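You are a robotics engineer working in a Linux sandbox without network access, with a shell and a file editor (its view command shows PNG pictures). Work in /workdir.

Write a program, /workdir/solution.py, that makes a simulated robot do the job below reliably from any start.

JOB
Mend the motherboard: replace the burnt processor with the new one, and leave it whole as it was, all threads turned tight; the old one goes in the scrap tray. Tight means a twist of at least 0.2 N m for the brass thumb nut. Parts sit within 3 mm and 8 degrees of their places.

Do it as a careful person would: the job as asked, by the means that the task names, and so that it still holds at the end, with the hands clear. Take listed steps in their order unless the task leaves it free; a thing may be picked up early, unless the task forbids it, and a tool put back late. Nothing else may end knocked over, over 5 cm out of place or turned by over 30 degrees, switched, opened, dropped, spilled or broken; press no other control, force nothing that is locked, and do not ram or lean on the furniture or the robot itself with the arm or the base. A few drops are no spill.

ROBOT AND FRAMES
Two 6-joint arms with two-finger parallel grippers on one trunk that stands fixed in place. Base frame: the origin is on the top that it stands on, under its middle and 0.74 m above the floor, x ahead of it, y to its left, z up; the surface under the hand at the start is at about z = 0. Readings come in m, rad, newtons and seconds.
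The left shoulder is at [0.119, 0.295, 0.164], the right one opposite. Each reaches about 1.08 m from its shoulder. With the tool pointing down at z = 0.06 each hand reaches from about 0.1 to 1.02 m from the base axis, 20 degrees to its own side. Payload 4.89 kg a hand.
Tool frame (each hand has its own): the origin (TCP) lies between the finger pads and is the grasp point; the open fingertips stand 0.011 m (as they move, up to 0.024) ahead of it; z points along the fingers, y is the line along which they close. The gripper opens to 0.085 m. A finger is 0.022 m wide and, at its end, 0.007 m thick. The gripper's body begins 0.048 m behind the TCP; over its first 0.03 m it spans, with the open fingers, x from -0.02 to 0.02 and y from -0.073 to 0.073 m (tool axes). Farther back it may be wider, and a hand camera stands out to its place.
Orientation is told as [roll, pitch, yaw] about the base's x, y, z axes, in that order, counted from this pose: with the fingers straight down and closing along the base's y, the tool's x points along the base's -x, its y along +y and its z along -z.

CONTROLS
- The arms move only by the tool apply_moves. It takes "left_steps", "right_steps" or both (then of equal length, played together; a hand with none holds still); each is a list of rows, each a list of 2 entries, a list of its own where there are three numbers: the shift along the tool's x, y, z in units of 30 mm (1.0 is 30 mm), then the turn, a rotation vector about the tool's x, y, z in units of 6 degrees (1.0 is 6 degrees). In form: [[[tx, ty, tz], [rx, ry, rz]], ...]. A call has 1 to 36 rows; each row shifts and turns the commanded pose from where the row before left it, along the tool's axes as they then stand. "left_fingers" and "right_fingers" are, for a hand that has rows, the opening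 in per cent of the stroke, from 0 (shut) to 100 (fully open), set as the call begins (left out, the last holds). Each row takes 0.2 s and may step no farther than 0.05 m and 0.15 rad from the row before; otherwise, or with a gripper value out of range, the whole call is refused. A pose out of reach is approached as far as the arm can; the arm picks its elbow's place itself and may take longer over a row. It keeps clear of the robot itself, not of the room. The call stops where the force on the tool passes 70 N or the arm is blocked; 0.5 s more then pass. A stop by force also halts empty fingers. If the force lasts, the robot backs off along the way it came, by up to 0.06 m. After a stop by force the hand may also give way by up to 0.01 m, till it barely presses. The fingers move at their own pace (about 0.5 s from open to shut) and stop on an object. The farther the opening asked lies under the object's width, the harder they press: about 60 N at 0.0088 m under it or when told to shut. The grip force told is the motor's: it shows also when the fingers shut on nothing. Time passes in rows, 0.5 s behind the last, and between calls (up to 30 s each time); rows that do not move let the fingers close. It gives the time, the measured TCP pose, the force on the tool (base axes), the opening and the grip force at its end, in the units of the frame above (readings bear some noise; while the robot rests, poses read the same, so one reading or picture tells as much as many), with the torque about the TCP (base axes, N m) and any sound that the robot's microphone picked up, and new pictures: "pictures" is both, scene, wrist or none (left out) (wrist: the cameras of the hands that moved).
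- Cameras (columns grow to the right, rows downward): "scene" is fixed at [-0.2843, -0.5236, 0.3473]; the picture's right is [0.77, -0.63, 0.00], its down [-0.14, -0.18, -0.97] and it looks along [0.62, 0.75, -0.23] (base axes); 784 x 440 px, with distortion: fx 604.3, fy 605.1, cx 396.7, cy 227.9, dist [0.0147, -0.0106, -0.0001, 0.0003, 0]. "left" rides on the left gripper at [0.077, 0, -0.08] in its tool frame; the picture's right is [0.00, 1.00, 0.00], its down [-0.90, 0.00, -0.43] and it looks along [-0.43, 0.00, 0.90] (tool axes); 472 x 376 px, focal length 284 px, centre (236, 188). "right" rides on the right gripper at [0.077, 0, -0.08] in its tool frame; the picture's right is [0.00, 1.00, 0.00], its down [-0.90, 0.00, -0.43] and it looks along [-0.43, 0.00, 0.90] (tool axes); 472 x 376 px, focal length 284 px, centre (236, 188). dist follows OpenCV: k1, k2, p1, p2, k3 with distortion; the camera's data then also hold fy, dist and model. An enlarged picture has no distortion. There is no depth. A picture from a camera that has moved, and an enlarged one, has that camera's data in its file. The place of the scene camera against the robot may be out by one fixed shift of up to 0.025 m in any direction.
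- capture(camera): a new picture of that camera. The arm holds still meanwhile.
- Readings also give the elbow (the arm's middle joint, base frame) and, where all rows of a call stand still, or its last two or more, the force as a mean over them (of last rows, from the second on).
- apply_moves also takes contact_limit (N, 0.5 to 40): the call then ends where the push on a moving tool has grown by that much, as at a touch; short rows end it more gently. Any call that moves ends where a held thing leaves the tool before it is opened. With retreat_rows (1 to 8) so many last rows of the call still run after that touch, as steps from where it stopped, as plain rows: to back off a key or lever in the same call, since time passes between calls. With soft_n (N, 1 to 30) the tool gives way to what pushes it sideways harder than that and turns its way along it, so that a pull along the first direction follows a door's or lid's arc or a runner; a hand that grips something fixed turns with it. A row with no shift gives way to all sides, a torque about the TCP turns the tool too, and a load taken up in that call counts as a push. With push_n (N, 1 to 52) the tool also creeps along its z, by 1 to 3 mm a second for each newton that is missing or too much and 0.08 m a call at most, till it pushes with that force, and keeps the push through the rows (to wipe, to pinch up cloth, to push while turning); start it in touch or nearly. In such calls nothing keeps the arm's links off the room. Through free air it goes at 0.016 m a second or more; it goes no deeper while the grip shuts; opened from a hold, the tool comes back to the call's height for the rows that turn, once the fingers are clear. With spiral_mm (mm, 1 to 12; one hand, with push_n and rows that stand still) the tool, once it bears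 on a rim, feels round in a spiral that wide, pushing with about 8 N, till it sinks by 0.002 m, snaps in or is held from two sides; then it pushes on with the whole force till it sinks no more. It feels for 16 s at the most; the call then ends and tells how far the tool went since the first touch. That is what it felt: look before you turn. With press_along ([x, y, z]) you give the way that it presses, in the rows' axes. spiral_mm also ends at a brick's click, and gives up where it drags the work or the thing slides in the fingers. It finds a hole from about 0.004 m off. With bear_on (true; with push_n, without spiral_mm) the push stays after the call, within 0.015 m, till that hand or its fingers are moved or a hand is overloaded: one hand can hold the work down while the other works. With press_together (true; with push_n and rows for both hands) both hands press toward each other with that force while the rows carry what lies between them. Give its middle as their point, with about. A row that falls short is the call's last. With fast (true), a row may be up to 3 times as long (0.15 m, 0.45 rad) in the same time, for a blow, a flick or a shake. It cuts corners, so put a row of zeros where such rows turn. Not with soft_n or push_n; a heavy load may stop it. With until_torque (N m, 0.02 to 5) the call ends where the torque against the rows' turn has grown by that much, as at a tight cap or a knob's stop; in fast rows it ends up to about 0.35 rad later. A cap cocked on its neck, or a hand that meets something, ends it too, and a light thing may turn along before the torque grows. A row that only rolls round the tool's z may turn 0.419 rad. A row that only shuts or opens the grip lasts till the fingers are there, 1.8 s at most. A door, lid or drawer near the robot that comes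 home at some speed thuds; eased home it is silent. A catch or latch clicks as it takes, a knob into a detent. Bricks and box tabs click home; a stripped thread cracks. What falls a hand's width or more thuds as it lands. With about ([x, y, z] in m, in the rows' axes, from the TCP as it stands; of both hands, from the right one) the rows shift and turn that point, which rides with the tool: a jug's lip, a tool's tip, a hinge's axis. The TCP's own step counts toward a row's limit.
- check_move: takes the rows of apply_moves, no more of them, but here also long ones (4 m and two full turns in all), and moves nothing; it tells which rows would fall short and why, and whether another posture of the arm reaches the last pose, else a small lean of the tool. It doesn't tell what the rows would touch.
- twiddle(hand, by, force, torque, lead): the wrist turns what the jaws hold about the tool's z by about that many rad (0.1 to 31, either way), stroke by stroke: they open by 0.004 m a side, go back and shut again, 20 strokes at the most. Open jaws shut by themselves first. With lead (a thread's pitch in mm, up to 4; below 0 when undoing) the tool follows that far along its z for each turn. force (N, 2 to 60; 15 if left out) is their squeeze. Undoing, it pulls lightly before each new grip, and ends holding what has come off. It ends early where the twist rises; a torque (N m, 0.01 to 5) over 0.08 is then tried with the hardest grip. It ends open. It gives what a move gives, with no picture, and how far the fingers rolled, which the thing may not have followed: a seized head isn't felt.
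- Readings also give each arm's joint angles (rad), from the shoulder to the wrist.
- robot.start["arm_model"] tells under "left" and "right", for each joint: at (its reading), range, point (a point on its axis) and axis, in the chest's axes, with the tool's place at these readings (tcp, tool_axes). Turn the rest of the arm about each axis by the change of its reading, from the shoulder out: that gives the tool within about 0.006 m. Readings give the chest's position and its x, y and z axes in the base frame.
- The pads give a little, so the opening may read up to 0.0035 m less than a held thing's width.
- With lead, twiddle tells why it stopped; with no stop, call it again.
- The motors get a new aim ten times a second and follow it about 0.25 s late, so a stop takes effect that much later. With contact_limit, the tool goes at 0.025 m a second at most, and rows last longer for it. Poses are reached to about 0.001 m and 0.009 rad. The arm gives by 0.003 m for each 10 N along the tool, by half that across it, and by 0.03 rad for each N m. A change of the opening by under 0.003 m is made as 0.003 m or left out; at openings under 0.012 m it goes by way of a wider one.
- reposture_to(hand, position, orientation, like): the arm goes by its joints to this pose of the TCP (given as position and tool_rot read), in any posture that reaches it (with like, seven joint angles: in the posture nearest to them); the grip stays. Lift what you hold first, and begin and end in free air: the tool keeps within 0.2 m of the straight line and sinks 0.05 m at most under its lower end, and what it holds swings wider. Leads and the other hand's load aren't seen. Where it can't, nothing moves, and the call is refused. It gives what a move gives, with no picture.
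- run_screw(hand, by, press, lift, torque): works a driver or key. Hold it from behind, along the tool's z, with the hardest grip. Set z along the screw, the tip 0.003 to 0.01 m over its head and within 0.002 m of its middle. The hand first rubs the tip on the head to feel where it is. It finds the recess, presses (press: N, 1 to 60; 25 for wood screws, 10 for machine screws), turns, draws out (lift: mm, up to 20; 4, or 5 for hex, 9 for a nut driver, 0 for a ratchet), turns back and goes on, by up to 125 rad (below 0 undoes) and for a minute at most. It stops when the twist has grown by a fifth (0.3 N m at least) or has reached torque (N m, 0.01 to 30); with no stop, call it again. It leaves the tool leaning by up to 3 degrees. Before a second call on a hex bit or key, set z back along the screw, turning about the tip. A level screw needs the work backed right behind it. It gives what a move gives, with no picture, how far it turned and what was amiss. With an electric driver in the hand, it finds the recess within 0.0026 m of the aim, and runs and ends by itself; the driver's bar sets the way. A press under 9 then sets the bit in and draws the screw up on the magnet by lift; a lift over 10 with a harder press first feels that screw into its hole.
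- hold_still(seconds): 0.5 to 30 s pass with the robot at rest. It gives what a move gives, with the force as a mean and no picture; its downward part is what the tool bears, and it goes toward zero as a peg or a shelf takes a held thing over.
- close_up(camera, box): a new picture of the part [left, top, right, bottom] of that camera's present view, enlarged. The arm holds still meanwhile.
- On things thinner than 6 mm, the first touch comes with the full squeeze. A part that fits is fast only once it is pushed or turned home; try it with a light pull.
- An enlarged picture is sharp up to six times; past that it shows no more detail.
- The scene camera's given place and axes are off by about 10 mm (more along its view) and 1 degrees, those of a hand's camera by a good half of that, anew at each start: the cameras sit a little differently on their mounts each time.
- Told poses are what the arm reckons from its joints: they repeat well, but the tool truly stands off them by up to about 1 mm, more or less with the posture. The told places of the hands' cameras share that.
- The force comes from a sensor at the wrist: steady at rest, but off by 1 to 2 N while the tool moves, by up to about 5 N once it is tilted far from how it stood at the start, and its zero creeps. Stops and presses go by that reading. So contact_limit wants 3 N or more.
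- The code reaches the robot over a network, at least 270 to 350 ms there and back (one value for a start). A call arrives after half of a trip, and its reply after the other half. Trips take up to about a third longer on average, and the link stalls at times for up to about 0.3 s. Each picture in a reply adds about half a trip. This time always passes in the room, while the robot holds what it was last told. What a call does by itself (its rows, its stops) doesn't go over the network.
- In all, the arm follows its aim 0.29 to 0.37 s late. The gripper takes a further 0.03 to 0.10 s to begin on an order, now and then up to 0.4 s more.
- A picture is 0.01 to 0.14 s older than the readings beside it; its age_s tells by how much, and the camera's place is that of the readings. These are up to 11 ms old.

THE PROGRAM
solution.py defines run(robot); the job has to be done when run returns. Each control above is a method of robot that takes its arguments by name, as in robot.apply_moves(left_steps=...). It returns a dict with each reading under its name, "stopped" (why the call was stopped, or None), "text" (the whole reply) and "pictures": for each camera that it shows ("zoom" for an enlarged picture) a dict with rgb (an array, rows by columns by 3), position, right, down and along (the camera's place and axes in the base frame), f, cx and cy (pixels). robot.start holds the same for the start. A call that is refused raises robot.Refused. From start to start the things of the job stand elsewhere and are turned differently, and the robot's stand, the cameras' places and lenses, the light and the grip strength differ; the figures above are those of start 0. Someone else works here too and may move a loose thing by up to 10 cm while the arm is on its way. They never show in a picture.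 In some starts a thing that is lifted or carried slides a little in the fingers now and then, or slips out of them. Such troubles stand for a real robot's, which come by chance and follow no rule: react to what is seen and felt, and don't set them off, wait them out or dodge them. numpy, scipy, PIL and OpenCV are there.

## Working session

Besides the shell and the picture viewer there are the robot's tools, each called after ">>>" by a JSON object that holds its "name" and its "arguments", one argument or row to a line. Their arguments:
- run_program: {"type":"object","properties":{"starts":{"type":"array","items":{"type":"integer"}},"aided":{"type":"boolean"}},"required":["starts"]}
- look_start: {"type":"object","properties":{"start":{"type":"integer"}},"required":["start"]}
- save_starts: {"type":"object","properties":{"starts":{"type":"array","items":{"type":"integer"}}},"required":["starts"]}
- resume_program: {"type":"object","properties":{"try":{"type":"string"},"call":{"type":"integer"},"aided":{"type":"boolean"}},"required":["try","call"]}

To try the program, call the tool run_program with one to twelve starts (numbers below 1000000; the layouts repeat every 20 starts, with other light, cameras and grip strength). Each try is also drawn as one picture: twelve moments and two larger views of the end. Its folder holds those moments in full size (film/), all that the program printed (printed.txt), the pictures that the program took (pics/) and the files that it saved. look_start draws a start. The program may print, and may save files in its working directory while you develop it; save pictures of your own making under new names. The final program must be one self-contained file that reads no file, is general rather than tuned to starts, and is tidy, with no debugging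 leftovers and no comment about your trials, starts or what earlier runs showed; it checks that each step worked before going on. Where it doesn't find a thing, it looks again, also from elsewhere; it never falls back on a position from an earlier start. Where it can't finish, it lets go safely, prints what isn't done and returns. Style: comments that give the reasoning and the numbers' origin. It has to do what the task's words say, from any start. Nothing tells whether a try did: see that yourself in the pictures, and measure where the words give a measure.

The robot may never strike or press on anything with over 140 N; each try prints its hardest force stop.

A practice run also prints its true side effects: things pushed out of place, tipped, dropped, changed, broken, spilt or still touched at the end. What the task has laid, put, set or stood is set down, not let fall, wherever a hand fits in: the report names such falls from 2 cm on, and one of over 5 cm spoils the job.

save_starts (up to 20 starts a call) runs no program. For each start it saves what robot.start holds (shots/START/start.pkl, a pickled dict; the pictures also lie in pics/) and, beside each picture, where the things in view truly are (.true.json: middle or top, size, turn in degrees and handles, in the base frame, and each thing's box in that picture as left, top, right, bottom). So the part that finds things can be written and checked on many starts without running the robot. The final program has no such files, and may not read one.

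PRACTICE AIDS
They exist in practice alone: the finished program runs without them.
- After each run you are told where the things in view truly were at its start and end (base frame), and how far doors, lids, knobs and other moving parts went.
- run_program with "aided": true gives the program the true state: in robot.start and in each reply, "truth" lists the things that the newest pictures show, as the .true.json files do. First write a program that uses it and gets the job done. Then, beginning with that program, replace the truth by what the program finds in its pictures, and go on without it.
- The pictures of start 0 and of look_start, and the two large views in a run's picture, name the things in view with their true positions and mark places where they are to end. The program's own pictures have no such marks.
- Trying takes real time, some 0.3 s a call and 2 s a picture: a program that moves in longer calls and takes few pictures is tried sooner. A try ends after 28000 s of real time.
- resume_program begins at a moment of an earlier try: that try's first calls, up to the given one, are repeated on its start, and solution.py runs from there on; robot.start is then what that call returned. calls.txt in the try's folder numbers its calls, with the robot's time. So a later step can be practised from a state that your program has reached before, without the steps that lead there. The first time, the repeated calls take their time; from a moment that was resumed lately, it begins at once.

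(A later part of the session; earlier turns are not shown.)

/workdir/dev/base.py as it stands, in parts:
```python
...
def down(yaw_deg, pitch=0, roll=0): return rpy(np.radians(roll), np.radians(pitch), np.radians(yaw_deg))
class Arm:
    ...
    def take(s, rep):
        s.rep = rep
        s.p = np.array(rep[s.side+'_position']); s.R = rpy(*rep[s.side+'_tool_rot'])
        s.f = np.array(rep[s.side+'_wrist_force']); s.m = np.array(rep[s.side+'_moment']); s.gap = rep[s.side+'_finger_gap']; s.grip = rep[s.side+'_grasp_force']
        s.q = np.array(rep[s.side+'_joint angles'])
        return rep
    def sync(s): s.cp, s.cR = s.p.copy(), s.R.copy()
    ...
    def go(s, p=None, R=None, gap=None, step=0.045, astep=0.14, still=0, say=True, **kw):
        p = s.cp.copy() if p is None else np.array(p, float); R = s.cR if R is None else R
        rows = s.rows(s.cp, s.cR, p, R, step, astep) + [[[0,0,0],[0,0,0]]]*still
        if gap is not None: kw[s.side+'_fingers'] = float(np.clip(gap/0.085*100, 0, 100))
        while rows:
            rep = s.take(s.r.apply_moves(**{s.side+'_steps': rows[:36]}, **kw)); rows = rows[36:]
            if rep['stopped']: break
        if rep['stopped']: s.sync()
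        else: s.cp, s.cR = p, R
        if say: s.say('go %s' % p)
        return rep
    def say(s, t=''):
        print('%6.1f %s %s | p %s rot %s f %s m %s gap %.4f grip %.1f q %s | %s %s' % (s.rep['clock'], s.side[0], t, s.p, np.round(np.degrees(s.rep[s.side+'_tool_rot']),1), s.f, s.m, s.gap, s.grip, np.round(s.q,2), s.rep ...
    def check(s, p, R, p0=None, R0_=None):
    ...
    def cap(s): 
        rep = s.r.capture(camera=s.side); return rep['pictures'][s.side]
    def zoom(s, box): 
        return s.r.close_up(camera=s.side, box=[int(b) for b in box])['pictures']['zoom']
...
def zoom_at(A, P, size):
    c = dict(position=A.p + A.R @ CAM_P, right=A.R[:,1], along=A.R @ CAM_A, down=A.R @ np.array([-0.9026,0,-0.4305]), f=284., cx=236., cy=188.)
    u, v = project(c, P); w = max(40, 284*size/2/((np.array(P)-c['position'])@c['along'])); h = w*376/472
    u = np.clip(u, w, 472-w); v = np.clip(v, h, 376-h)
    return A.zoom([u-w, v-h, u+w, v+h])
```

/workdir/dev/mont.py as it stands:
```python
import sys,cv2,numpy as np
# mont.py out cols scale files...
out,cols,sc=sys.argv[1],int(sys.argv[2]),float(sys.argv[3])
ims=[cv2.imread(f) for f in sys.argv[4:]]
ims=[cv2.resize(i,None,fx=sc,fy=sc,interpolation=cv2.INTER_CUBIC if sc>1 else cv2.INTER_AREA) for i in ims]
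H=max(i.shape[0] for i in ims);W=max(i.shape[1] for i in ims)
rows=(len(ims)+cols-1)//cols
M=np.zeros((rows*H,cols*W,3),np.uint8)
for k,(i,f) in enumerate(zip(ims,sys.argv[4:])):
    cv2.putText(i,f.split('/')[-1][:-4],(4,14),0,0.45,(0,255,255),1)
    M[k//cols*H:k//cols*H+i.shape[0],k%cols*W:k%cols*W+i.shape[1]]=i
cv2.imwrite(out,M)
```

View /workdir/pics/m.png

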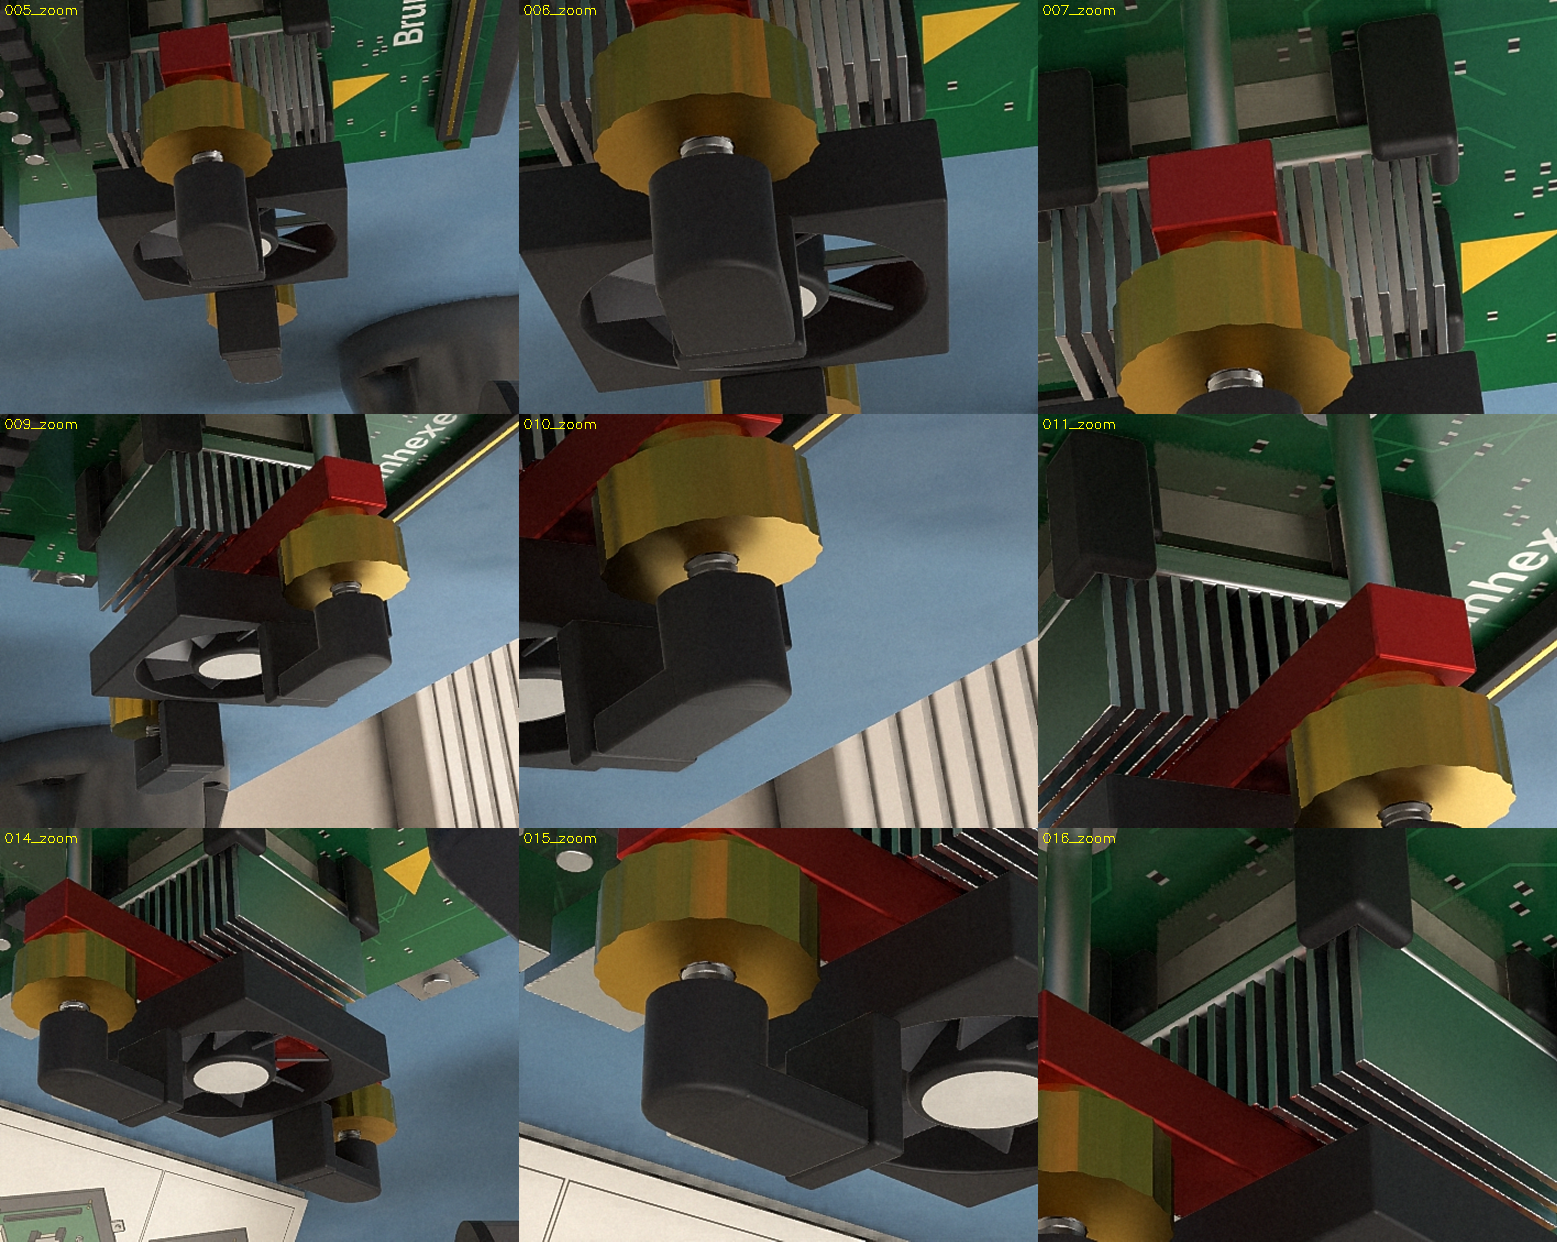

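View /workdir/pics/m2.png

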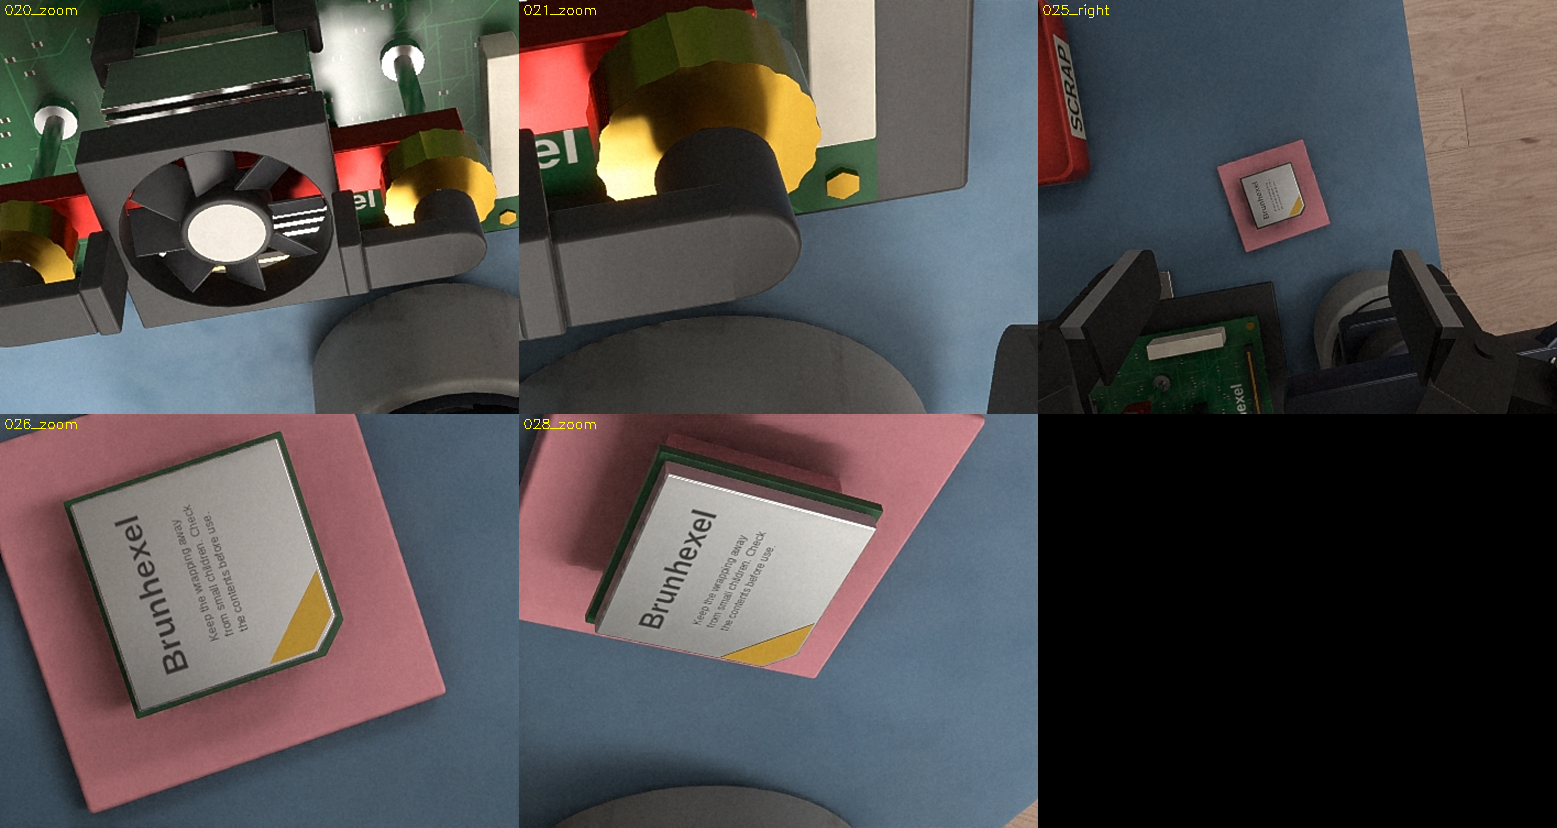

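```bash
cd /workdir && python3 - <<'E'
s=open('dev/base.py').read()
s=s.replace("""        s.rep = rep
""","""        s.rep = rep
        extra = [l for l in rep['text'].split('\\n') if not l.startswith(('clock','left_','right_','chest','head pan'))]
        if extra: print('      >>', ' / '.join(extra))
""")
s=s.replace("""        if rep['stopped']: s.sync()
""","""        if rep['stopped'] or np.linalg.norm(s.p-p) > 0.008: s.sync()
""")
s+='''
def tip(gap): return 0.011 + np.sqrt(0.05715**2 - (gap/2-0.0058)**2) - 0.0438
def truth(rep, *names):
    for t in rep.get('truth', []):
        if any(n in t['name'] for n in names): print('        T', t['name'], t.get('centre'), t['yaw'], t.get('tilt'), {k:v for k,v in t.items() if k not in ('name','centre','yaw','tilt','size','foot_top_z')})
'''
open('dev/base.py','w').write(s)
E
cat > dev/e3.py <<'E'
def run(robot):
    L = Arm(robot,'left'); R = Arm(robot,'right')
    L.go([0.5,0.35,0.36])
    x,y=0.165,0.05
    R.go([0.25,-0.15,0.33])
    R.go([x,y,0.2],down(90),gap=0.072); R.go([x,y,0.12]); R.go([x,y,0.089],step=0.01,contact_limit=8)
    R.go(gap=0.04,still=3); R.cap()
    for k in range(10): R.go(R.cp+[0,0,0.002])
    R.go([x,y,0.16]); R.zoom([60,96,412,376]); truth(robot.capture(camera='right'),'fan')
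    R.go([0.3,-0.3,0.2]); R.go([0.45,-0.35,0.15]); R.go([0.45,-0.35,0.03]); R.go([0.45,-0.35,0.015],step=0.005,contact_limit=5)
    R.go(gap=0.075,still=2); R.go([0.45,-0.35,0.12]); zoom_at(R,[0.45,-0.35,0.01],0.15); truth(robot.capture(camera='right'),'fan')
    R.go([0.3,-0.3,0.2]); R.go([x,y-0.02,0.17]); zoom_at(R,[x,y,0.07],0.14); zoom_at(R,[x,y-0.05,0.08],0.05)
    R.go([x,y-0.05,0.14],gap=0.04); R.go([x,y-0.05,0.093],step=0.01,contact_limit=8)
    r=R.take(robot.twiddle(hand='right',by=-6.28,force=30,torque=1.0,lead=-1.0)); R.say('tw'); print(r['text']); print({k:v for k,v in r.items() if k not in('text','pictures','truth')})
    truth(robot.capture(camera='right'),'nut')
    r=R.take(robot.twiddle(hand='right',by=-12.56,force=15,lead=-1.0)); R.say('tw')
    truth(robot.capture(camera='right'),'nut')
E
cat dev/base.py dev/e3.py > solution.py
```

```text
(no output)
```

>>> {"name": "run_program", "arguments": {
  "starts": [4],
  "aided": true
}}

```text
start 4: the program ran to its end; ended at 150 s after 38 calls; force stops 0; side effects: none; picture: runs/005_start4/film.png
truly, at the start (base frame, m): new processor middle [0.063, -0.121, 0.019], turned -81.0 degrees; heat sink middle [0.165, 0.05, 0.044], turned -90.0 degrees; clamp bar middle [0.165, 0.05, 0.06], turned -90.0 degrees; brass thumb nut middle [0.165, 0.1, 0.073], turned -90.0 degrees; brass thumb nut middle [0.165, 0.0, 0.073], turned -90.0 degrees; cooling fan middle [0.165, 0.05, 0.083], turned -90.0 degrees; scrap tray inside top [0.25, -0.22, 0.004], turned -90.0 degrees; cooler leaflet middle [0.454, 0.13, 0.133], turned -86.0 degrees
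truly, at the end (base frame, m): new processor middle [0.063, -0.121, 0.019], turned -81.0 degrees; heat sink middle [0.165, 0.05, 0.044], turned -90.0 degrees; clamp bar middle [0.165, 0.05, 0.06], turned -89.0 degrees; brass thumb nut middle [0.165, 0.1, 0.073], turned -90.0 degrees; brass thumb nut middle [0.165, 0.0, 0.076], turned -90.0 degrees; pink pad middle [0.063, -0.121, 0.008], turned -81.0 degrees; scrap tray middle [0.25, -0.22, 0.013], turned -90.0 degrees; cooler leaflet middle [0.454, 0.13, 0.133], turned -86.0 degrees
  1.57 -0.56] | None 
      >> fingers rolled: -6.283 / strokes: 4
  86.5 r tw | p [ 0.165  -0.0007  0.0944] rot [-0.1  0.  89.9] f [-0.1  0.5 -0.3] m [-0.06 -0.01 -0.01] gap 0.0387 grip 0.1 q [ 1.01  0.03  0.    2.25  2.27  1.57 -0.56] | None 
clock: 86.5
left_position: [0.5001, 0.3494, 0.3606]
left_tool_rot: [0.0, -0.002, 0.002]
left_wrist_force: [0.2, -0.8, -0.2]
left_mean force: [0.21, -0.69, -0.22]
left_moment: [0.11, 0.04, 0.02]
left_finger_gap: 0.0851
left_grasp_force: 0.0
left_joint angles: [-0.147, -0.159, 0.0, 1.681, 1.524, 1.571, -0.145]
left_elbow: [-0.0049, 0.4032, 0.5841]
right_position: [0.165, -0.0007, 0.0944]
right_tool_rot: [-0.002, 0.0, 1.569]
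right_wrist_force: [-0.1, 0.5, -0.3]
right_mean force: [-0.06, 0.3, -0.33]
right_moment: [-0.06, -0.01, -0.01]
right_finger_gap: 0.0387
right_grasp_force: 0.1
right_joint angles: [1.011, 0.026, 0.0, 2.246, 2.272, 1.573, -0.559]
right_elbow: [0.0599, -0.407, 0.589]
chest position: [-0.0001, 0.0, 0.164]
chest axes: [[1.0, 0.0, 0.0], [0.0, 1.0, 0.0], [0.0, 0.0, 1.0]]
head pan, tilt: [-0.038, 1.25]
fingers rolled: -6.283
strokes: 4
{'stopped': None, 'clock': 86.5, 'left_position': [0.5001, 0.3494, 0.3606], 'left_tool_rot': [0.0, -0.002, 0.002], 'left_wrist_force': [0.2, -0.8, -0.2], 'left_mean force': [0.21, -0.69, -0.22], 'left_moment': [0.11, 0.04, 0.02], 'left_finger_gap': 0.0851, 'left_grasp_force': 0.0, 'left_joint angles': [-0.147, -0.159, 0.0, 1.681, 1.524, 1.571, -0.145], 'left_elbow': [-0.0049, 0.4032, 0.5841], 'right_position': [0.165, -0.0007, 0.0944], 'right_tool_rot': [-0.002, 0.0, 1.569], 'right_wrist_force': [-0.1, 0.5, -0.3], 'right_mean force': [-0.06, 0.3, -0.33], 'right_moment': [-0.06, -0.01, -0.01], 'right_finger_gap': 0.0387, 'right_grasp_force': 0.1, 'right_joint angles': [1.011, 0.026, 0.0, 2.246, 2.272, 1.573, -0.559], 'right_elbow': [0.0599, -0.407, 0.589], 'chest position': [-0.0001, 0.0, 0.164], 'chest axes': [[1.0, 0.0, 0.0], [0.0, 1.0, 0.0], [0.0, 0.0, 1.0]], 'head pan, tilt': [-0.038, 1.25], 'fingers rolled': -6.283, 'strokes': 4}
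        T brass thumb nut [0.165, 0.1, 0.073] -90.0 0 {}
        T brass thumb nut [0.165, 0.0, 0.074] -90.0 0 {}
      >> fingers rolled: -12.566 / strokes: 6
 149.2 r tw | p [0.1648 0.0003 0.0966] rot [-0.5 -0.5 89.4] f [ 0.3  0.  -0.3] m [ 0.    0.04 -0.01] gap 0.0387 grip 0.0 q [ 1.01  0.02  0.    2.25  2.28  1.57 -0.55] | None 
        T brass thumb nut [0.165, 0.1, 0.073] -90.0 0 {}
        T brass thumb nut [0.165, 0.0, 0.076] -90.0 0 {}
```

```bash
cd /workdir && d=$(ls -d runs/* | tail -1) && cut -c1-330 $d/printed.txt | grep -v '^left_\|^chest' ; python3 dev/mont.py pics/m.png 3 1.1 $(ls $d/pics/*.png | grep -v 000_)
```

```text
      >> left joints allow a turn about the tool's z of: [2.793, -3.142]
   2.2 l go [0.5  0.35 0.36] | p [0.4997 0.3493 0.3608] rot [-0.2 -0.2  0.1] f [-0.2 -0.9 -0.4] m [ 0.15 -0.01  0.03] gap 0.0851 grip 0.1 q [-0.15 -0.16  0.    1.68  1.52  1.57 -0.15] | None 
      >> right joints allow a turn about the tool's z of: [2.443, -3.491]
   5.0 r go [ 0.25 -0.15  0.33] | p [ 0.2495 -0.1497  0.3294] rot [-0.3 -0.2  0. ] f [ 0.5  0.2 -0.7] m [-0.01  0.07 -0.01] gap 0.0851 grip 0.2 q [ 0.55 -0.46  0.    1.96  1.5   1.58  0.55] | None 
      >> right joints allow a turn about the tool's z of: [3.491, -2.443]
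   8.3 r go [0.165 0.05  0.2  ] | p [0.1645 0.0512 0.1991] rot [-0.2  0.  89.9] f [-0.2 -0.4 -0.1] m [ 0.07 -0.02  0.01] gap 0.0723 grip 0.1 q [ 1.07  0.    0.    1.96  1.96  1.57 -0.5 ] | None 
      >> right joints allow a turn about the tool's z of: [3.491, -2.443]
   9.6 r go [0.165 0.05  0.12 ] | p [0.1648 0.0506 0.1195] rot [-0.2  0.  89.8] f [0.2 0.  0. ] m [0.   0.03 0.  ] gap 0.0723 grip 0.0 q [ 1.07  0.1   0.    2.08  2.18  1.57 -0.5 ] | None 
      >> right joints allow a turn about the tool's z of: [3.491, -2.443]
  11.8 r go [0.165 0.05  0.089] | p [0.1647 0.0505 0.0876] rot [-0.2 -0.1 89.8] f [ 0.   0.5 -0.3] m [-0.06  0.    0.01] gap 0.0723 grip 0.0 q [ 1.07  0.15  0.    2.13  2.28  1.57 -0.5 ] | None 
      >> right joints allow a turn about the tool's z of: [3.491, -2.443]
  13.7 r go [0.165 0.05  0.089] | p [0.1649 0.0505 0.0884] rot [-0.3 -0.1 89.8] f [-0.3  0.2  0.3] m [-0.01 -0.06  0.02] gap 0.0552 grip 53.6 q [ 1.07  0.15  0.    2.13  2.28  1.57 -0.5 ] | None 
      >> right joints allow a turn about the tool's z of: [3.491, -2.443]
  15.3 r go [0.165 0.05  0.091] | p [0.1649 0.0505 0.0884] rot [-0.3 -0.1 89.8] f [ 0.5  1.3 -5.8] m [-0.01 -0.04  0.01] gap 0.0547 grip 53.3 q [ 1.07  0.15  0.    2.12  2.28  1.57 -0.5 ] | None 
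      >> right joints allow a turn about the tool's z of: [3.491, -2.443]
  16.4 r go [0.165 0.05  0.093] | p [0.1649 0.0505 0.0884] rot [-0.3 -0.1 89.8] f [  0.5   1.4 -12.5] m [ 0.04 -0.08  0.01] gap 0.0547 grip 54.0 q [ 1.07  0.15  0.    2.12  2.28  1.57 -0.5 ] | None 
      >> right joints allow a turn about the tool's z of: [3.491, -2.443]
  17.6 r go [0.165 0.05  0.095] | p [0.1649 0.0505 0.0884] rot [-0.3 -0.1 89.8] f [  0.8   2.1 -19.4] m [ 0.02 -0.07  0.01] gap 0.0547 grip 53.3 q [ 1.07  0.15  0.    2.12  2.28  1.57 -0.5 ] | None 
      >> right joints allow a turn about the tool's z of: [3.491, -2.443] / heard: pop
  18.8 r go [0.165 0.05  0.097] | p [0.1653 0.0512 0.0969] rot [-0.2 -0.2 89.8] f [ 0.1 -0.1 -0.8] m [ 0.03  0.02 -0.02] gap 0.0547 grip 53.8 q [ 1.07  0.14  0.    2.11  2.26  1.57 -0.5 ] | None 
      >> right joints allow a turn about the tool's z of: [3.491, -2.443]
  19.9 r go [0.165 0.05  0.099] | p [0.165  0.0506 0.0982] rot [-0.2 -0.1 89.8] f [-0.1 -0.2 -1. ] m [ 0.04 -0.02 -0.01] gap 0.0547 grip 53.4 q [ 1.07  0.13  0.    2.11  2.25  1.57 -0.5 ] | None 
      >> right joints allow a turn about the tool's z of: [3.491, -2.443]
  21.0 r go [0.165 0.05  0.101] | p [0.1651 0.0508 0.1002] rot [-0.2 -0.1 89.8] f [-0.5  0.5 -1.1] m [-0.06 -0.05 -0.02] gap 0.0547 grip 54.2 q [ 1.07  0.13  0.    2.11  2.24  1.57 -0.5 ] | None 
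      >> right joints allow a turn about the tool's z of: [3.491, -2.443]
  22.1 r go [0.165 0.05  0.103] | p [0.1649 0.0506 0.102 ] rot [-0.2 -0.1 89.8] f [-0.3  0.2 -0.8] m [-0.02 -0.04 -0.02] gap 0.0547 grip 53.1 q [ 1.07  0.13  0.    2.11  2.24  1.57 -0.5 ] | None 
      >> right joints allow a turn about the tool's z of: [3.491, -2.443]
  23.2 r go [0.165 0.05  0.105] | p [0.1649 0.0507 0.1039] rot [-0.2 -0.1 89.8] f [ 0.2  0.3 -1.1] m [-0.04  0.04 -0.03] gap 0.0547 grip 54.2 q [ 1.07  0.12  0.    2.1   2.23  1.57 -0.5 ] | None 
      >> right joints allow a turn about the tool's z of: [3.491, -2.443]
  24.4 r go [0.165 0.05  0.107] | p [0.1649 0.0507 0.1058] rot [-0.2 -0.1 89.8] f [ 0.3  0.  -1. ] m [ 0.01  0.05 -0.02] gap 0.0547 grip 54.0 q [ 1.07  0.12  0.    2.1   2.23  1.57 -0.5 ] | None 
      >> right joints allow a turn about the tool's z of: [3.491, -2.443]
  25.5 r go [0.165 0.05  0.109] | p [0.165  0.051  0.1084] rot [-0.2 -0.1 89.8] f [ 0.3  0.2 -0.6] m [-0.02  0.04 -0.01] gap 0.0547 grip 53.3 q [ 1.07  0.12  0.    2.1   2.22  1.57 -0.5 ] | None 
      >> right joints allow a turn about the tool's z of: [3.491, -2.443]
  26.8 r go [0.165 0.05  0.16 ] | p [0.1649 0.0501 0.1591] rot [-0.2 -0.1 89.8] f [ 0.4  0.4 -0.8] m [-0.04  0.06 -0.02] gap 0.0547 grip 54.3 q [ 1.07  0.04  0.    2.03  2.07  1.57 -0.5 ] | None 
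        T cooling fan [0.165, 0.05, 0.154] -90.0 0 {}
      >> right joints allow a turn about the tool's z of: [4.538, -1.396]
  30.4 r go [ 0.3 -0.3  0.2] | p [ 0.299  -0.2994  0.1986] rot [-0.2 -0.1 89.8] f [-0.6  0.2 -0.4] m [-0.02 -0.07 -0.01] gap 0.0547 grip 53.8 q [-0.06 -0.65  0.    2.38  1.74  1.57 -1.63] | None 
      >> right joints allow a turn about the tool's z of: [4.712, -1.222]
  32.2 r go [ 0.45 -0.35  0.15] | p [ 0.4494 -0.3501  0.1483] rot [-0.1 -0.1 89.8] f [-0.2 -0.1 -0.5] m [ 0.01 -0.03  0.  ] gap 0.0547 grip 53.7 q [-0.17 -0.16  0.    2.25  2.09  1.57 -1.74] | None 
      >> right joints allow a turn about the tool's z of: [4.712, -1.222]
  33.7 r go [ 0.45 -0.35  0.03] | p [ 0.449  -0.3503  0.0288] rot [-0.2 -0.1 89.8] f [ 0.1 -0.2 -0.2] m [0.05 0.   0.  ] gap 0.0547 grip 53.4 q [-0.17  0.09  0.    2.42  2.52  1.57 -1.74] | None 
      >> right joints allow a turn about the tool's z of: [4.712, -1.222] / stopped in row 3 (right hand): the force on the tool changed by as much as was asked; the commanded pose now lies on the row's line, as far along as the tool got
  35.3 r go [ 0.45  -0.35   0.015] | p [ 0.4493 -0.35    0.02  ] rot [-0.1 -0.1 89.8] f [0.1 0.2 0.6] m [-0.04  0.05 -0.01] gap 0.0547 grip 53.7 q [-0.17  0.12  0.    2.42  2.54  1.57 -1.74] | stopped in row 3 (right hand): the force on the tool changed by as much as was asked; the commanded pose now lies on the row's line, as f
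      >> right joints allow a turn about the tool's z of: [4.712, -1.222]
  37.0 r go [ 0.4493 -0.35    0.02  ] | p [ 0.4492 -0.35    0.02  ] rot [-0.1 -0.1 89.8] f [ 0.   0.1 -0.4] m [ 0.01  0.   -0.01] gap 0.0755 grip 0.0 q [-0.17  0.12  0.    2.42  2.54  1.57 -1.74] | None 
      >> right joints allow a turn about the tool's z of: [4.712, -1.222]
  38.4 r go [ 0.45 -0.35  0.12] | p [ 0.4499 -0.3498  0.1199] rot [-0.2 -0.1 89.8] f [ 0.1  0.  -0.5] m [ 0.01  0.01 -0.01] gap 0.0755 grip 0.1 q [-0.17 -0.12  0.    2.3   2.18  1.57 -1.74] | None 
        T cooling fan [0.449, -0.351, 0.015] -90.0 0 {}
      >> right joints allow a turn about the tool's z of: [4.538, -1.396]
  41.9 r go [ 0.3 -0.3  0.2] | p [ 0.3011 -0.2994  0.2001] rot [-0.1 -0.1 89.8] f [ 0.4 -0.2 -0.4] m [ 0.04  0.05 -0.01] gap 0.0755 grip 0.1 q [-0.06 -0.64  0.    2.37  1.74  1.57 -1.62] | None 
      >> right joints allow a turn about the tool's z of: [3.491, -2.443]
  44.4 r go [0.165 0.03  0.17 ] | p [0.1651 0.0305 0.1706] rot [-0.3  0.2 89.8] f [ 0.2  0.1 -0.4] m [ 0.01  0.01 -0.01] gap 0.0755 grip 0.0 q [ 1.05 -0.02  0.    2.05  2.04  1.58 -0.52] | None 
      >> right joints allow a turn about the tool's z of: [3.491, -2.443]
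  46.4 r go [0.165 0.    0.14 ] | p [0.166  0.0001 0.1406] rot [-0.1 -0.2 89.8] f [0.2 0.5 0.1] m [-0.05  0.04 -0.01] gap 0.0408 grip 0.1 q [ 1.01 -0.05  0.    2.18  2.13  1.57 -0.56] | None 
      >> right joints allow a turn about the tool's z of: [3.491, -2.443]
  49.3 r go [0.165 0.    0.093] | p [0.1661 0.0003 0.0935] rot [-0.1 -0.1 89.8] f [0.2 0.2 0.3] m [-0.01  0.03  0.  ] gap 0.0408 grip 0.1 q [ 1.01  0.03  0.    2.24  2.28  1.57 -0.56] | None 
      >> fingers rolled: -6.283 / strokes: 4
  86.5 r tw | p [ 0.165  -0.0007  0.0944] rot [-0.1  0.  89.9] f [-0.1  0.5 -0.3] m [-0.06 -0.01 -0.01] gap 0.0387 grip 0.1 q [ 1.01  0.03  0.    2.25  2.27  1.57 -0.56] | None 
clock: 86.5
right_position: [0.165, -0.0007, 0.0944]
right_tool_rot: [-0.002, 0.0, 1.569]
right_wrist_force: [-0.1, 0.5, -0.3]
right_mean force: [-0.06, 0.3, -0.33]
right_moment: [-0.06, -0.01, -0.01]
right_finger_gap: 0.0387
right_grasp_force: 0.1
right_joint angles: [1.011, 0.026, 0.0, 2.246, 2.272, 1.573, -0.559]
right_elbow: [0.0599, -0.407, 0.589]
head pan, tilt: [-0.038, 1.25]
fingers rolled: -6.283
strokes: 4
{'stopped': None, 'clock': 86.5, 'left_position': [0.5001, 0.3494, 0.3606], 'left_tool_rot': [0.0, -0.002, 0.002], 'left_wrist_force': [0.2, -0.8, -0.2], 'left_mean force': [0.21, -0.69, -0.22], 'left_moment': [0.11, 0.04, 0.02], 'left_finger_gap': 0.0851, 'left_grasp_force': 0.0, 'left_joint angles': [-0.147, -0.159, 0.0, 1.681
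        T brass thumb nut [0.165, 0.1, 0.073] -90.0 0 {}
        T brass thumb nut [0.165, 0.0, 0.074] -90.0 0 {}
      >> fingers rolled: -12.566 / strokes: 6
 149.2 r tw | p [0.1648 0.0003 0.0966] rot [-0.5 -0.5 89.4] f [ 0.3  0.  -0.3] m [ 0.    0.04 -0.01] gap 0.0387 grip 0.0 q [ 1.01  0.02  0.    2.25  2.28  1.57 -0.55] | None 
        T brass thumb nut [0.165, 0.1, 0.073] -90.0 0 {}
        T brass thumb nut [0.165, 0.0, 0.076] -90.0 0 {}
```

View /workdir/pics/m.png

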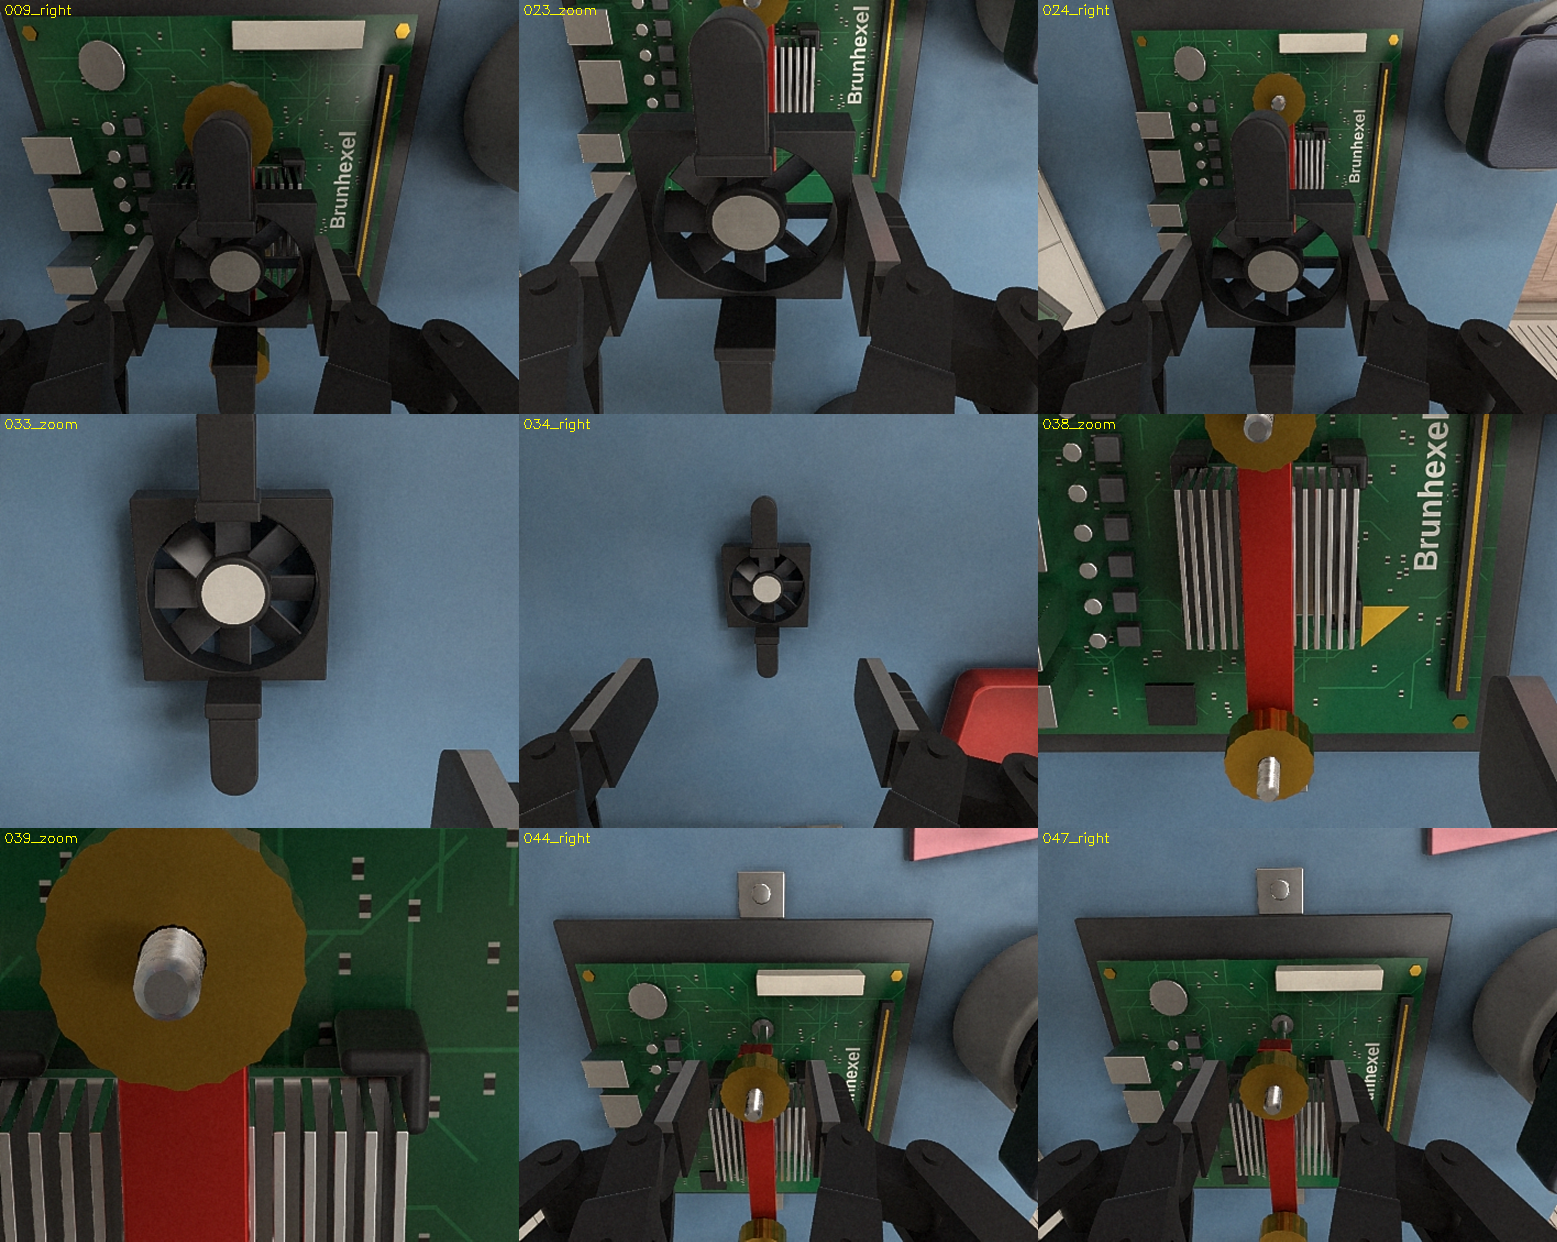

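```bash
cd /workdir && python3 - <<'E'
s=open('dev/base.py').read()
s=s.replace("'chest','head pan'))]","'chest','head pan')) and 'joints allow' not in l]")
s=s.replace("np.round(s.q,2), s.rep['stopped'], s.rep.get('sound','')))","np.round(s.q[[0,3,4,6]],2), '', ''))")
s+='''
def roll(A, ang, dz=0, gap=None, step=0.41, still=0, **kw):
    n = int(np.ceil(abs(ang)/step))
    rows = [[[0,0,-dz/n/0.03],[0,0,ang/n/np.radians(6)]]]*n + [[[0,0,0],[0,0,0]]]*still
    if gap is not None: kw[A.side+'_fingers'] = gap/0.085*100
    rep = A.take(A.r.apply_moves(**{A.side+'_steps': rows}, **kw))
    if rep['stopped']: A.sync()
    else:
        A.cp = A.cp - dz*A.cR[:,2]; A.cR = A.cR @ Rot.from_rotvec([0,0,ang]).as_matrix()
    A.say('roll %.2f' % ang)
'''
open('dev/base.py','w').write(s)
E
cat > dev/e4.py <<'E'
import time
def run(robot):
    R = Arm(robot,'right')
    x,y=0.165,0.05
    R.go([x,y-0.05,0.096],down(90))
    roll(R, 2.9-R.q[6])
    for k in range(4):
        t=time.time()
        R.go(gap=0.024,still=1)
        roll(R,-5.8,dz=0.00092)
        R.go(gap=0.036,still=0)
        roll(R,5.8)
        print('real',time.time()-t)
    roll(R,-2.9)
    truth(robot.capture(camera='right'),'nut')
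    for k in range(5):
        t=time.time()
        r=R.take(robot.twiddle(hand='right',by=-31,force=15,lead=-1.0)); R.say('tw'); print('real',time.time()-t)
        truth(robot.capture(camera='right'),'nut')
        if R.gap<0.03: break
E
cat dev/base.py dev/e4.py > solution.py; cat > dev/show.sh <<'E'
#!/bin/bash
# show.sh [cols scale]: log and montage of the newest run
cd /workdir; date; d=$(ls -d runs/* | tail -1); echo $d; cut -c1-300 $d/printed.txt
python3 dev/mont.py pics/m.png ${1:-3} ${2:-1.1} $(ls $d/pics/*.png | grep -v 000_ | tail -${3:-9})
E
chmod +x dev/show.sh
```

```text
(no output)
```

>>> {"name": "resume_program", "arguments": {
  "try": "runs/005_start4",
  "call": 38,
  "aided": true
}}

```text
start 4: the program ran to its end; ended at 212 s after 22 calls; force stops 0; side effects: pc nut2 is still touched; picture: runs/006_start4/film.png
truly, at the start (base frame, m): new processor middle [0.063, -0.121, 0.019], turned -81.0 degrees; heat sink middle [0.165, 0.05, 0.044], turned -90.0 degrees; clamp bar middle [0.165, 0.05, 0.06], turned -90.0 degrees; brass thumb nut middle [0.165, 0.1, 0.073], turned -90.0 degrees; brass thumb nut middle [0.165, 0.0, 0.073], turned -90.0 degrees; cooling fan middle [0.165, 0.05, 0.083], turned -90.0 degrees; scrap tray inside top [0.25, -0.22, 0.004], turned -90.0 degrees; cooler leaflet middle [0.454, 0.13, 0.133], turned -86.0 degrees
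truly, at the end (base frame, m): new processor middle [0.063, -0.121, 0.019], turned -81.0 degrees; heat sink middle [0.165, 0.05, 0.044], turned -90.0 degrees; clamp bar middle [0.165, 0.05, 0.06], turned -89.0 degrees; brass thumb nut middle [0.165, 0.1, 0.073], turned -90.0 degrees; brass thumb nut middle [0.165, 0.0, 0.084], turned -59.0 degrees; pink pad middle [0.063, -0.121, 0.008], turned -81.0 degrees; scrap tray middle [0.25, -0.22, 0.013], turned -90.0 degrees; cooler leaflet middle [0.454, 0.13, 0.133], turned -86.0 degrees
p 16.1 q [ 1.01  2.24  2.26 -2.9 ] |  
 174.4 r go [0.165  0.     0.0978] | p [0.1651 0.0001 0.0969] rot [   0.2    0.  -135.8] f [ 0.3 -0.1  0. ] m [ 0.03  0.05 -0.01] gap 0.0365 grip 0.0 q [ 1.01  2.24  2.26 -2.9 ] |  
 178.3 r roll 5.80 | p [0.1652 0.0003 0.0991] rot [  -0.1   -0.1 -108.1] f [ 0.2 -0.1 -0.1] m [ 0.02  0.03 -0.02] gap 0.0365 grip 0.1 q [1.01 2.23 2.25 2.9 ] |  
real 13.932976722717285
 180.0 r go [0.165  0.     0.0978] | p [0.1652 0.0003 0.0992] rot [  -0.1   -0.1 -107.9] f [ 0.4 -0.1  0.3] m [0.01 0.07 0.  ] gap 0.0256 grip 16.2 q [1.01 2.23 2.25 2.89] |  
 183.9 r roll -5.80 | p [0.1654 0.0003 0.1001] rot [   0.     0.  -135.5] f [ 0.2  0.5 -0.1] m [-0.01  0.02 -0.05] gap 0.0253 grip 15.5 q [ 1.01  2.23  2.25 -2.91] |  
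 185.2 r go [0.165  0.     0.0988] | p [0.1654 0.0003 0.1001] rot [   0.     0.  -135.8] f [ 0.3  0.1 -0.3] m [ 0.    0.03 -0.02] gap 0.0365 grip 0.2 q [ 1.01  2.23  2.25 -2.9 ] |  
 189.1 r roll 5.80 | p [0.1655 0.0006 0.1007] rot [   0.    -0.1 -108.2] f [ 0.3  0.4 -0.1] m [-0.04  0.05 -0.01] gap 0.0365 grip 0.0 q [1.01 2.23 2.25 2.9 ] |  
real 11.215616226196289
 190.8 r go [0.165  0.     0.0988] | p [0.1652 0.0006 0.1009] rot [   0.     0.1 -108. ] f [ 0.3  0.1 -0.1] m [0.01 0.04 0.01] gap 0.0253 grip 16.4 q [1.01 2.23 2.25 2.9 ] |  
 194.8 r roll -5.80 | p [0.1652 0.     0.1016] rot [   0.2    0.  -135.7] f [-0.2  0.2 -0.1] m [-0.02 -0.02 -0.02] gap 0.0253 grip 15.7 q [ 1.01  2.23  2.25 -2.9 ] |  
 196.1 r go [0.165  0.     0.0997] | p [0.1652 0.0002 0.1023] rot [   0.2    0.1 -135.8] f [0.1 0.1 0. ] m [-0.01  0.01 -0.01] gap 0.0368 grip 0.1 q [ 1.01  2.23  2.24 -2.9 ] |  
 200.2 r roll 5.80 | p [0.1651 0.0003 0.1021] rot [  -0.1   -0.1 -108.3] f [0.3 0.4 0.5] m [-0.05  0.06 -0.01] gap 0.0368 grip 0.1 q [1.01 2.23 2.24 2.9 ] |  
real 13.52919316291809
 202.7 r roll -2.90 | p [0.1651 0.0004 0.1021] rot [ 0.1 -0.1 58.3] f [ 0.1  0.4 -0.6] m [-0.05  0.02 -0.01] gap 0.0368 grip 0.0 q [ 1.01  2.23  2.25 -0.01] |  
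        T brass thumb nut [0.165, 0.1, 0.073] -90.0 0 {}
        T brass thumb nut [0.165, 0.0, 0.079] 151.0 0 {}
      >> fingers rolled: -2.618 / strokes: 2 / stopped: it has come off its thread and is still held
 211.8 r tw | p [ 0.1645 -0.0003  0.1072] rot [  -0.3    0.  -151.9] f [ 0.   0.3 -0.7] m [-0.03 -0.01 -0.01] gap 0.0259 grip 53.8 q [ 1.01  2.23  2.23 -2.62] |  
real 9.359139442443848
        T brass thumb nut [0.165, 0.1, 0.073] -90.0 0 {}
        T brass thumb nut [0.165, 0.0, 0.084] -59.0 0 {}
```

```bash
/workdir/dev/show.sh 3 1
```

```text
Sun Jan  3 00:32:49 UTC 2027
runs/006_start4
      >> taken
 150.9 r go [0.165 0.    0.096] | p [0.1647 0.0003 0.0967] rot [ 0.1  0.  89.8] f [0.  0.1 0.2] m [ 0.01 -0.01 -0.01] gap 0.0387 grip 0.1 q [ 1.01  2.24  2.26 -0.56] |  
 153.6 r roll 3.46 | p [0.1649 0.0004 0.0953] rot [  -0.1   -0.2 -108.3] f [ 0.3  0.  -0.5] m [ 0.01  0.05 -0.01] gap 0.0387 grip 0.1 q [1.01 2.24 2.26 2.9 ] |  
 155.3 r go [0.165 0.    0.096] | p [0.1651 0.0004 0.0955] rot [  -0.1   -0.1 -108.1] f [ 0.5  0.  -0.4] m [0.01 0.05 0.  ] gap 0.0253 grip 15.9 q [1.01 2.24 2.26 2.9 ] |  
 159.3 r roll -5.80 | p [0.1653 0.0002 0.0966] rot [   0.1   -0.1 -135.7] f [ 0.4  0.2 -1. ] m [ 0.04  0.05 -0.03] gap 0.0253 grip 16.3 q [ 1.01  2.24  2.26 -2.9 ] |  
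 160.6 r go [0.165  0.     0.0969] | p [0.1653 0.0002 0.0974] rot [   0.    -0.1 -135.6] f [ 0.2 -0.5  0. ] m [ 0.08  0.03 -0.02] gap 0.0365 grip 0.0 q [ 1.01  2.24  2.26 -2.9 ] |  
 164.5 r roll 5.80 | p [0.1652 0.     0.0969] rot [  -0.1    0.1 -108.3] f [ 0.5  0.  -0.3] m [0.   0.07 0.  ] gap 0.0365 grip 0.1 q [1.01 2.24 2.26 2.9 ] |  
real 10.906030654907227
 166.4 r go [0.165  0.     0.0969] | p [0.1651 0.     0.097 ] rot [  -0.1    0.1 -108. ] f [ 0.4 -0.3  0. ] m [0.04 0.05 0.  ] gap 0.0256 grip 15.6 q [1.01 2.24 2.26 2.89] |  
 171.8 r roll -5.80 | p [0.165  0.0001 0.0983] rot [   0.2    0.  -135.8] f [ 0.5  0.4 -4.2] m [ 0.03  0.03 -0.01] gap 0.0253 grip 16.1 q [ 1.01  2.24  2.26 -2.9 ] |  
 174.4 r go [0.165  0.     0.0978] | p [0.1651 0.0001 0.0969] rot [   0.2    0.  -135.8] f [ 0.3 -0.1  0. ] m [ 0.03  0.05 -0.01] gap 0.0365 grip 0.0 q [ 1.01  2.24  2.26 -2.9 ] |  
 178.3 r roll 5.80 | p [0.1652 0.0003 0.0991] rot [  -0.1   -0.1 -108.1] f [ 0.2 -0.1 -0.1] m [ 0.02  0.03 -0.02] gap 0.0365 grip 0.1 q [1.01 2.23 2.25 2.9 ] |  
real 13.932976722717285
 180.0 r go [0.165  0.     0.0978] | p [0.1652 0.0003 0.0992] rot [  -0.1   -0.1 -107.9] f [ 0.4 -0.1  0.3] m [0.01 0.07 0.  ] gap 0.0256 grip 16.2 q [1.01 2.23 2.25 2.89] |  
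 183.9 r roll -5.80 | p [0.1654 0.0003 0.1001] rot [   0.     0.  -135.5] f [ 0.2  0.5 -0.1] m [-0.01  0.02 -0.05] gap 0.0253 grip 15.5 q [ 1.01  2.23  2.25 -2.91] |  
 185.2 r go [0.165  0.     0.0988] | p [0.1654 0.0003 0.1001] rot [   0.     0.  -135.8] f [ 0.3  0.1 -0.3] m [ 0.    0.03 -0.02] gap 0.0365 grip 0.2 q [ 1.01  2.23  2.25 -2.9 ] |  
 189.1 r roll 5.80 | p [0.1655 0.0006 0.1007] rot [   0.    -0.1 -108.2] f [ 0.3  0.4 -0.1] m [-0.04  0.05 -0.01] gap 0.0365 grip 0.0 q [1.01 2.23 2.25 2.9 ] |  
real 11.215616226196289
 190.8 r go [0.165  0.     0.0988] | p [0.1652 0.0006 0.1009] rot [   0.     0.1 -108. ] f [ 0.3  0.1 -0.1] m [0.01 0.04 0.01] gap 0.0253 grip 16.4 q [1.01 2.23 2.25 2.9 ] |  
 194.8 r roll -5.80 | p [0.1652 0.     0.1016] rot [   0.2    0.  -135.7] f [-0.2  0.2 -0.1] m [-0.02 -0.02 -0.02] gap 0.0253 grip 15.7 q [ 1.01  2.23  2.25 -2.9 ] |  
 196.1 r go [0.165  0.     0.0997] | p [0.1652 0.0002 0.1023] rot [   0.2    0.1 -135.8] f [0.1 0.1 0. ] m [-0.01  0.01 -0.01] gap 0.0368 grip 0.1 q [ 1.01  2.23  2.24 -2.9 ] |  
 200.2 r roll 5.80 | p [0.1651 0.0003 0.1021] rot [  -0.1   -0.1 -108.3] f [0.3 0.4 0.5] m [-0.05  0.06 -0.01] gap 0.0368 grip 0.1 q [1.01 2.23 2.24 2.9 ] |  
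real 13.52919316291809
 202.7 r roll -2.90 | p [0.1651 0.0004 0.1021] rot [ 0.1 -0.1 58.3] f [ 0.1  0.4 -0.6] m [-0.05  0.02 -0.01] gap 0.0368 grip 0.0 q [ 1.01  2.23  2.25 -0.01] |  
        T brass thumb nut [0.165, 0.1, 0.073] -90.0 0 {}
        T brass thumb nut [0.165, 0.0, 0.079] 151.0 0 {}
      >> fingers rolled: -2.618 / strokes: 2 / stopped: it has come off its thread and is still held
 211.8 r tw | p [ 0.1645 -0.0003  0.1072] rot [  -0.3    0.  -151.9] f [ 0.   0.3 -0.7] m [-0.03 -0.01 -0.01] gap 0.0259 grip 53.8 q [ 1.01  2.23  2.23 -2.62] |  
real 9.359139442443848
        T brass thumb nut [0.165, 0.1, 0.073] -90.0 0 {}
        T brass thumb nut [0.165, 0.0, 0.084] -59.0 0 {}
```

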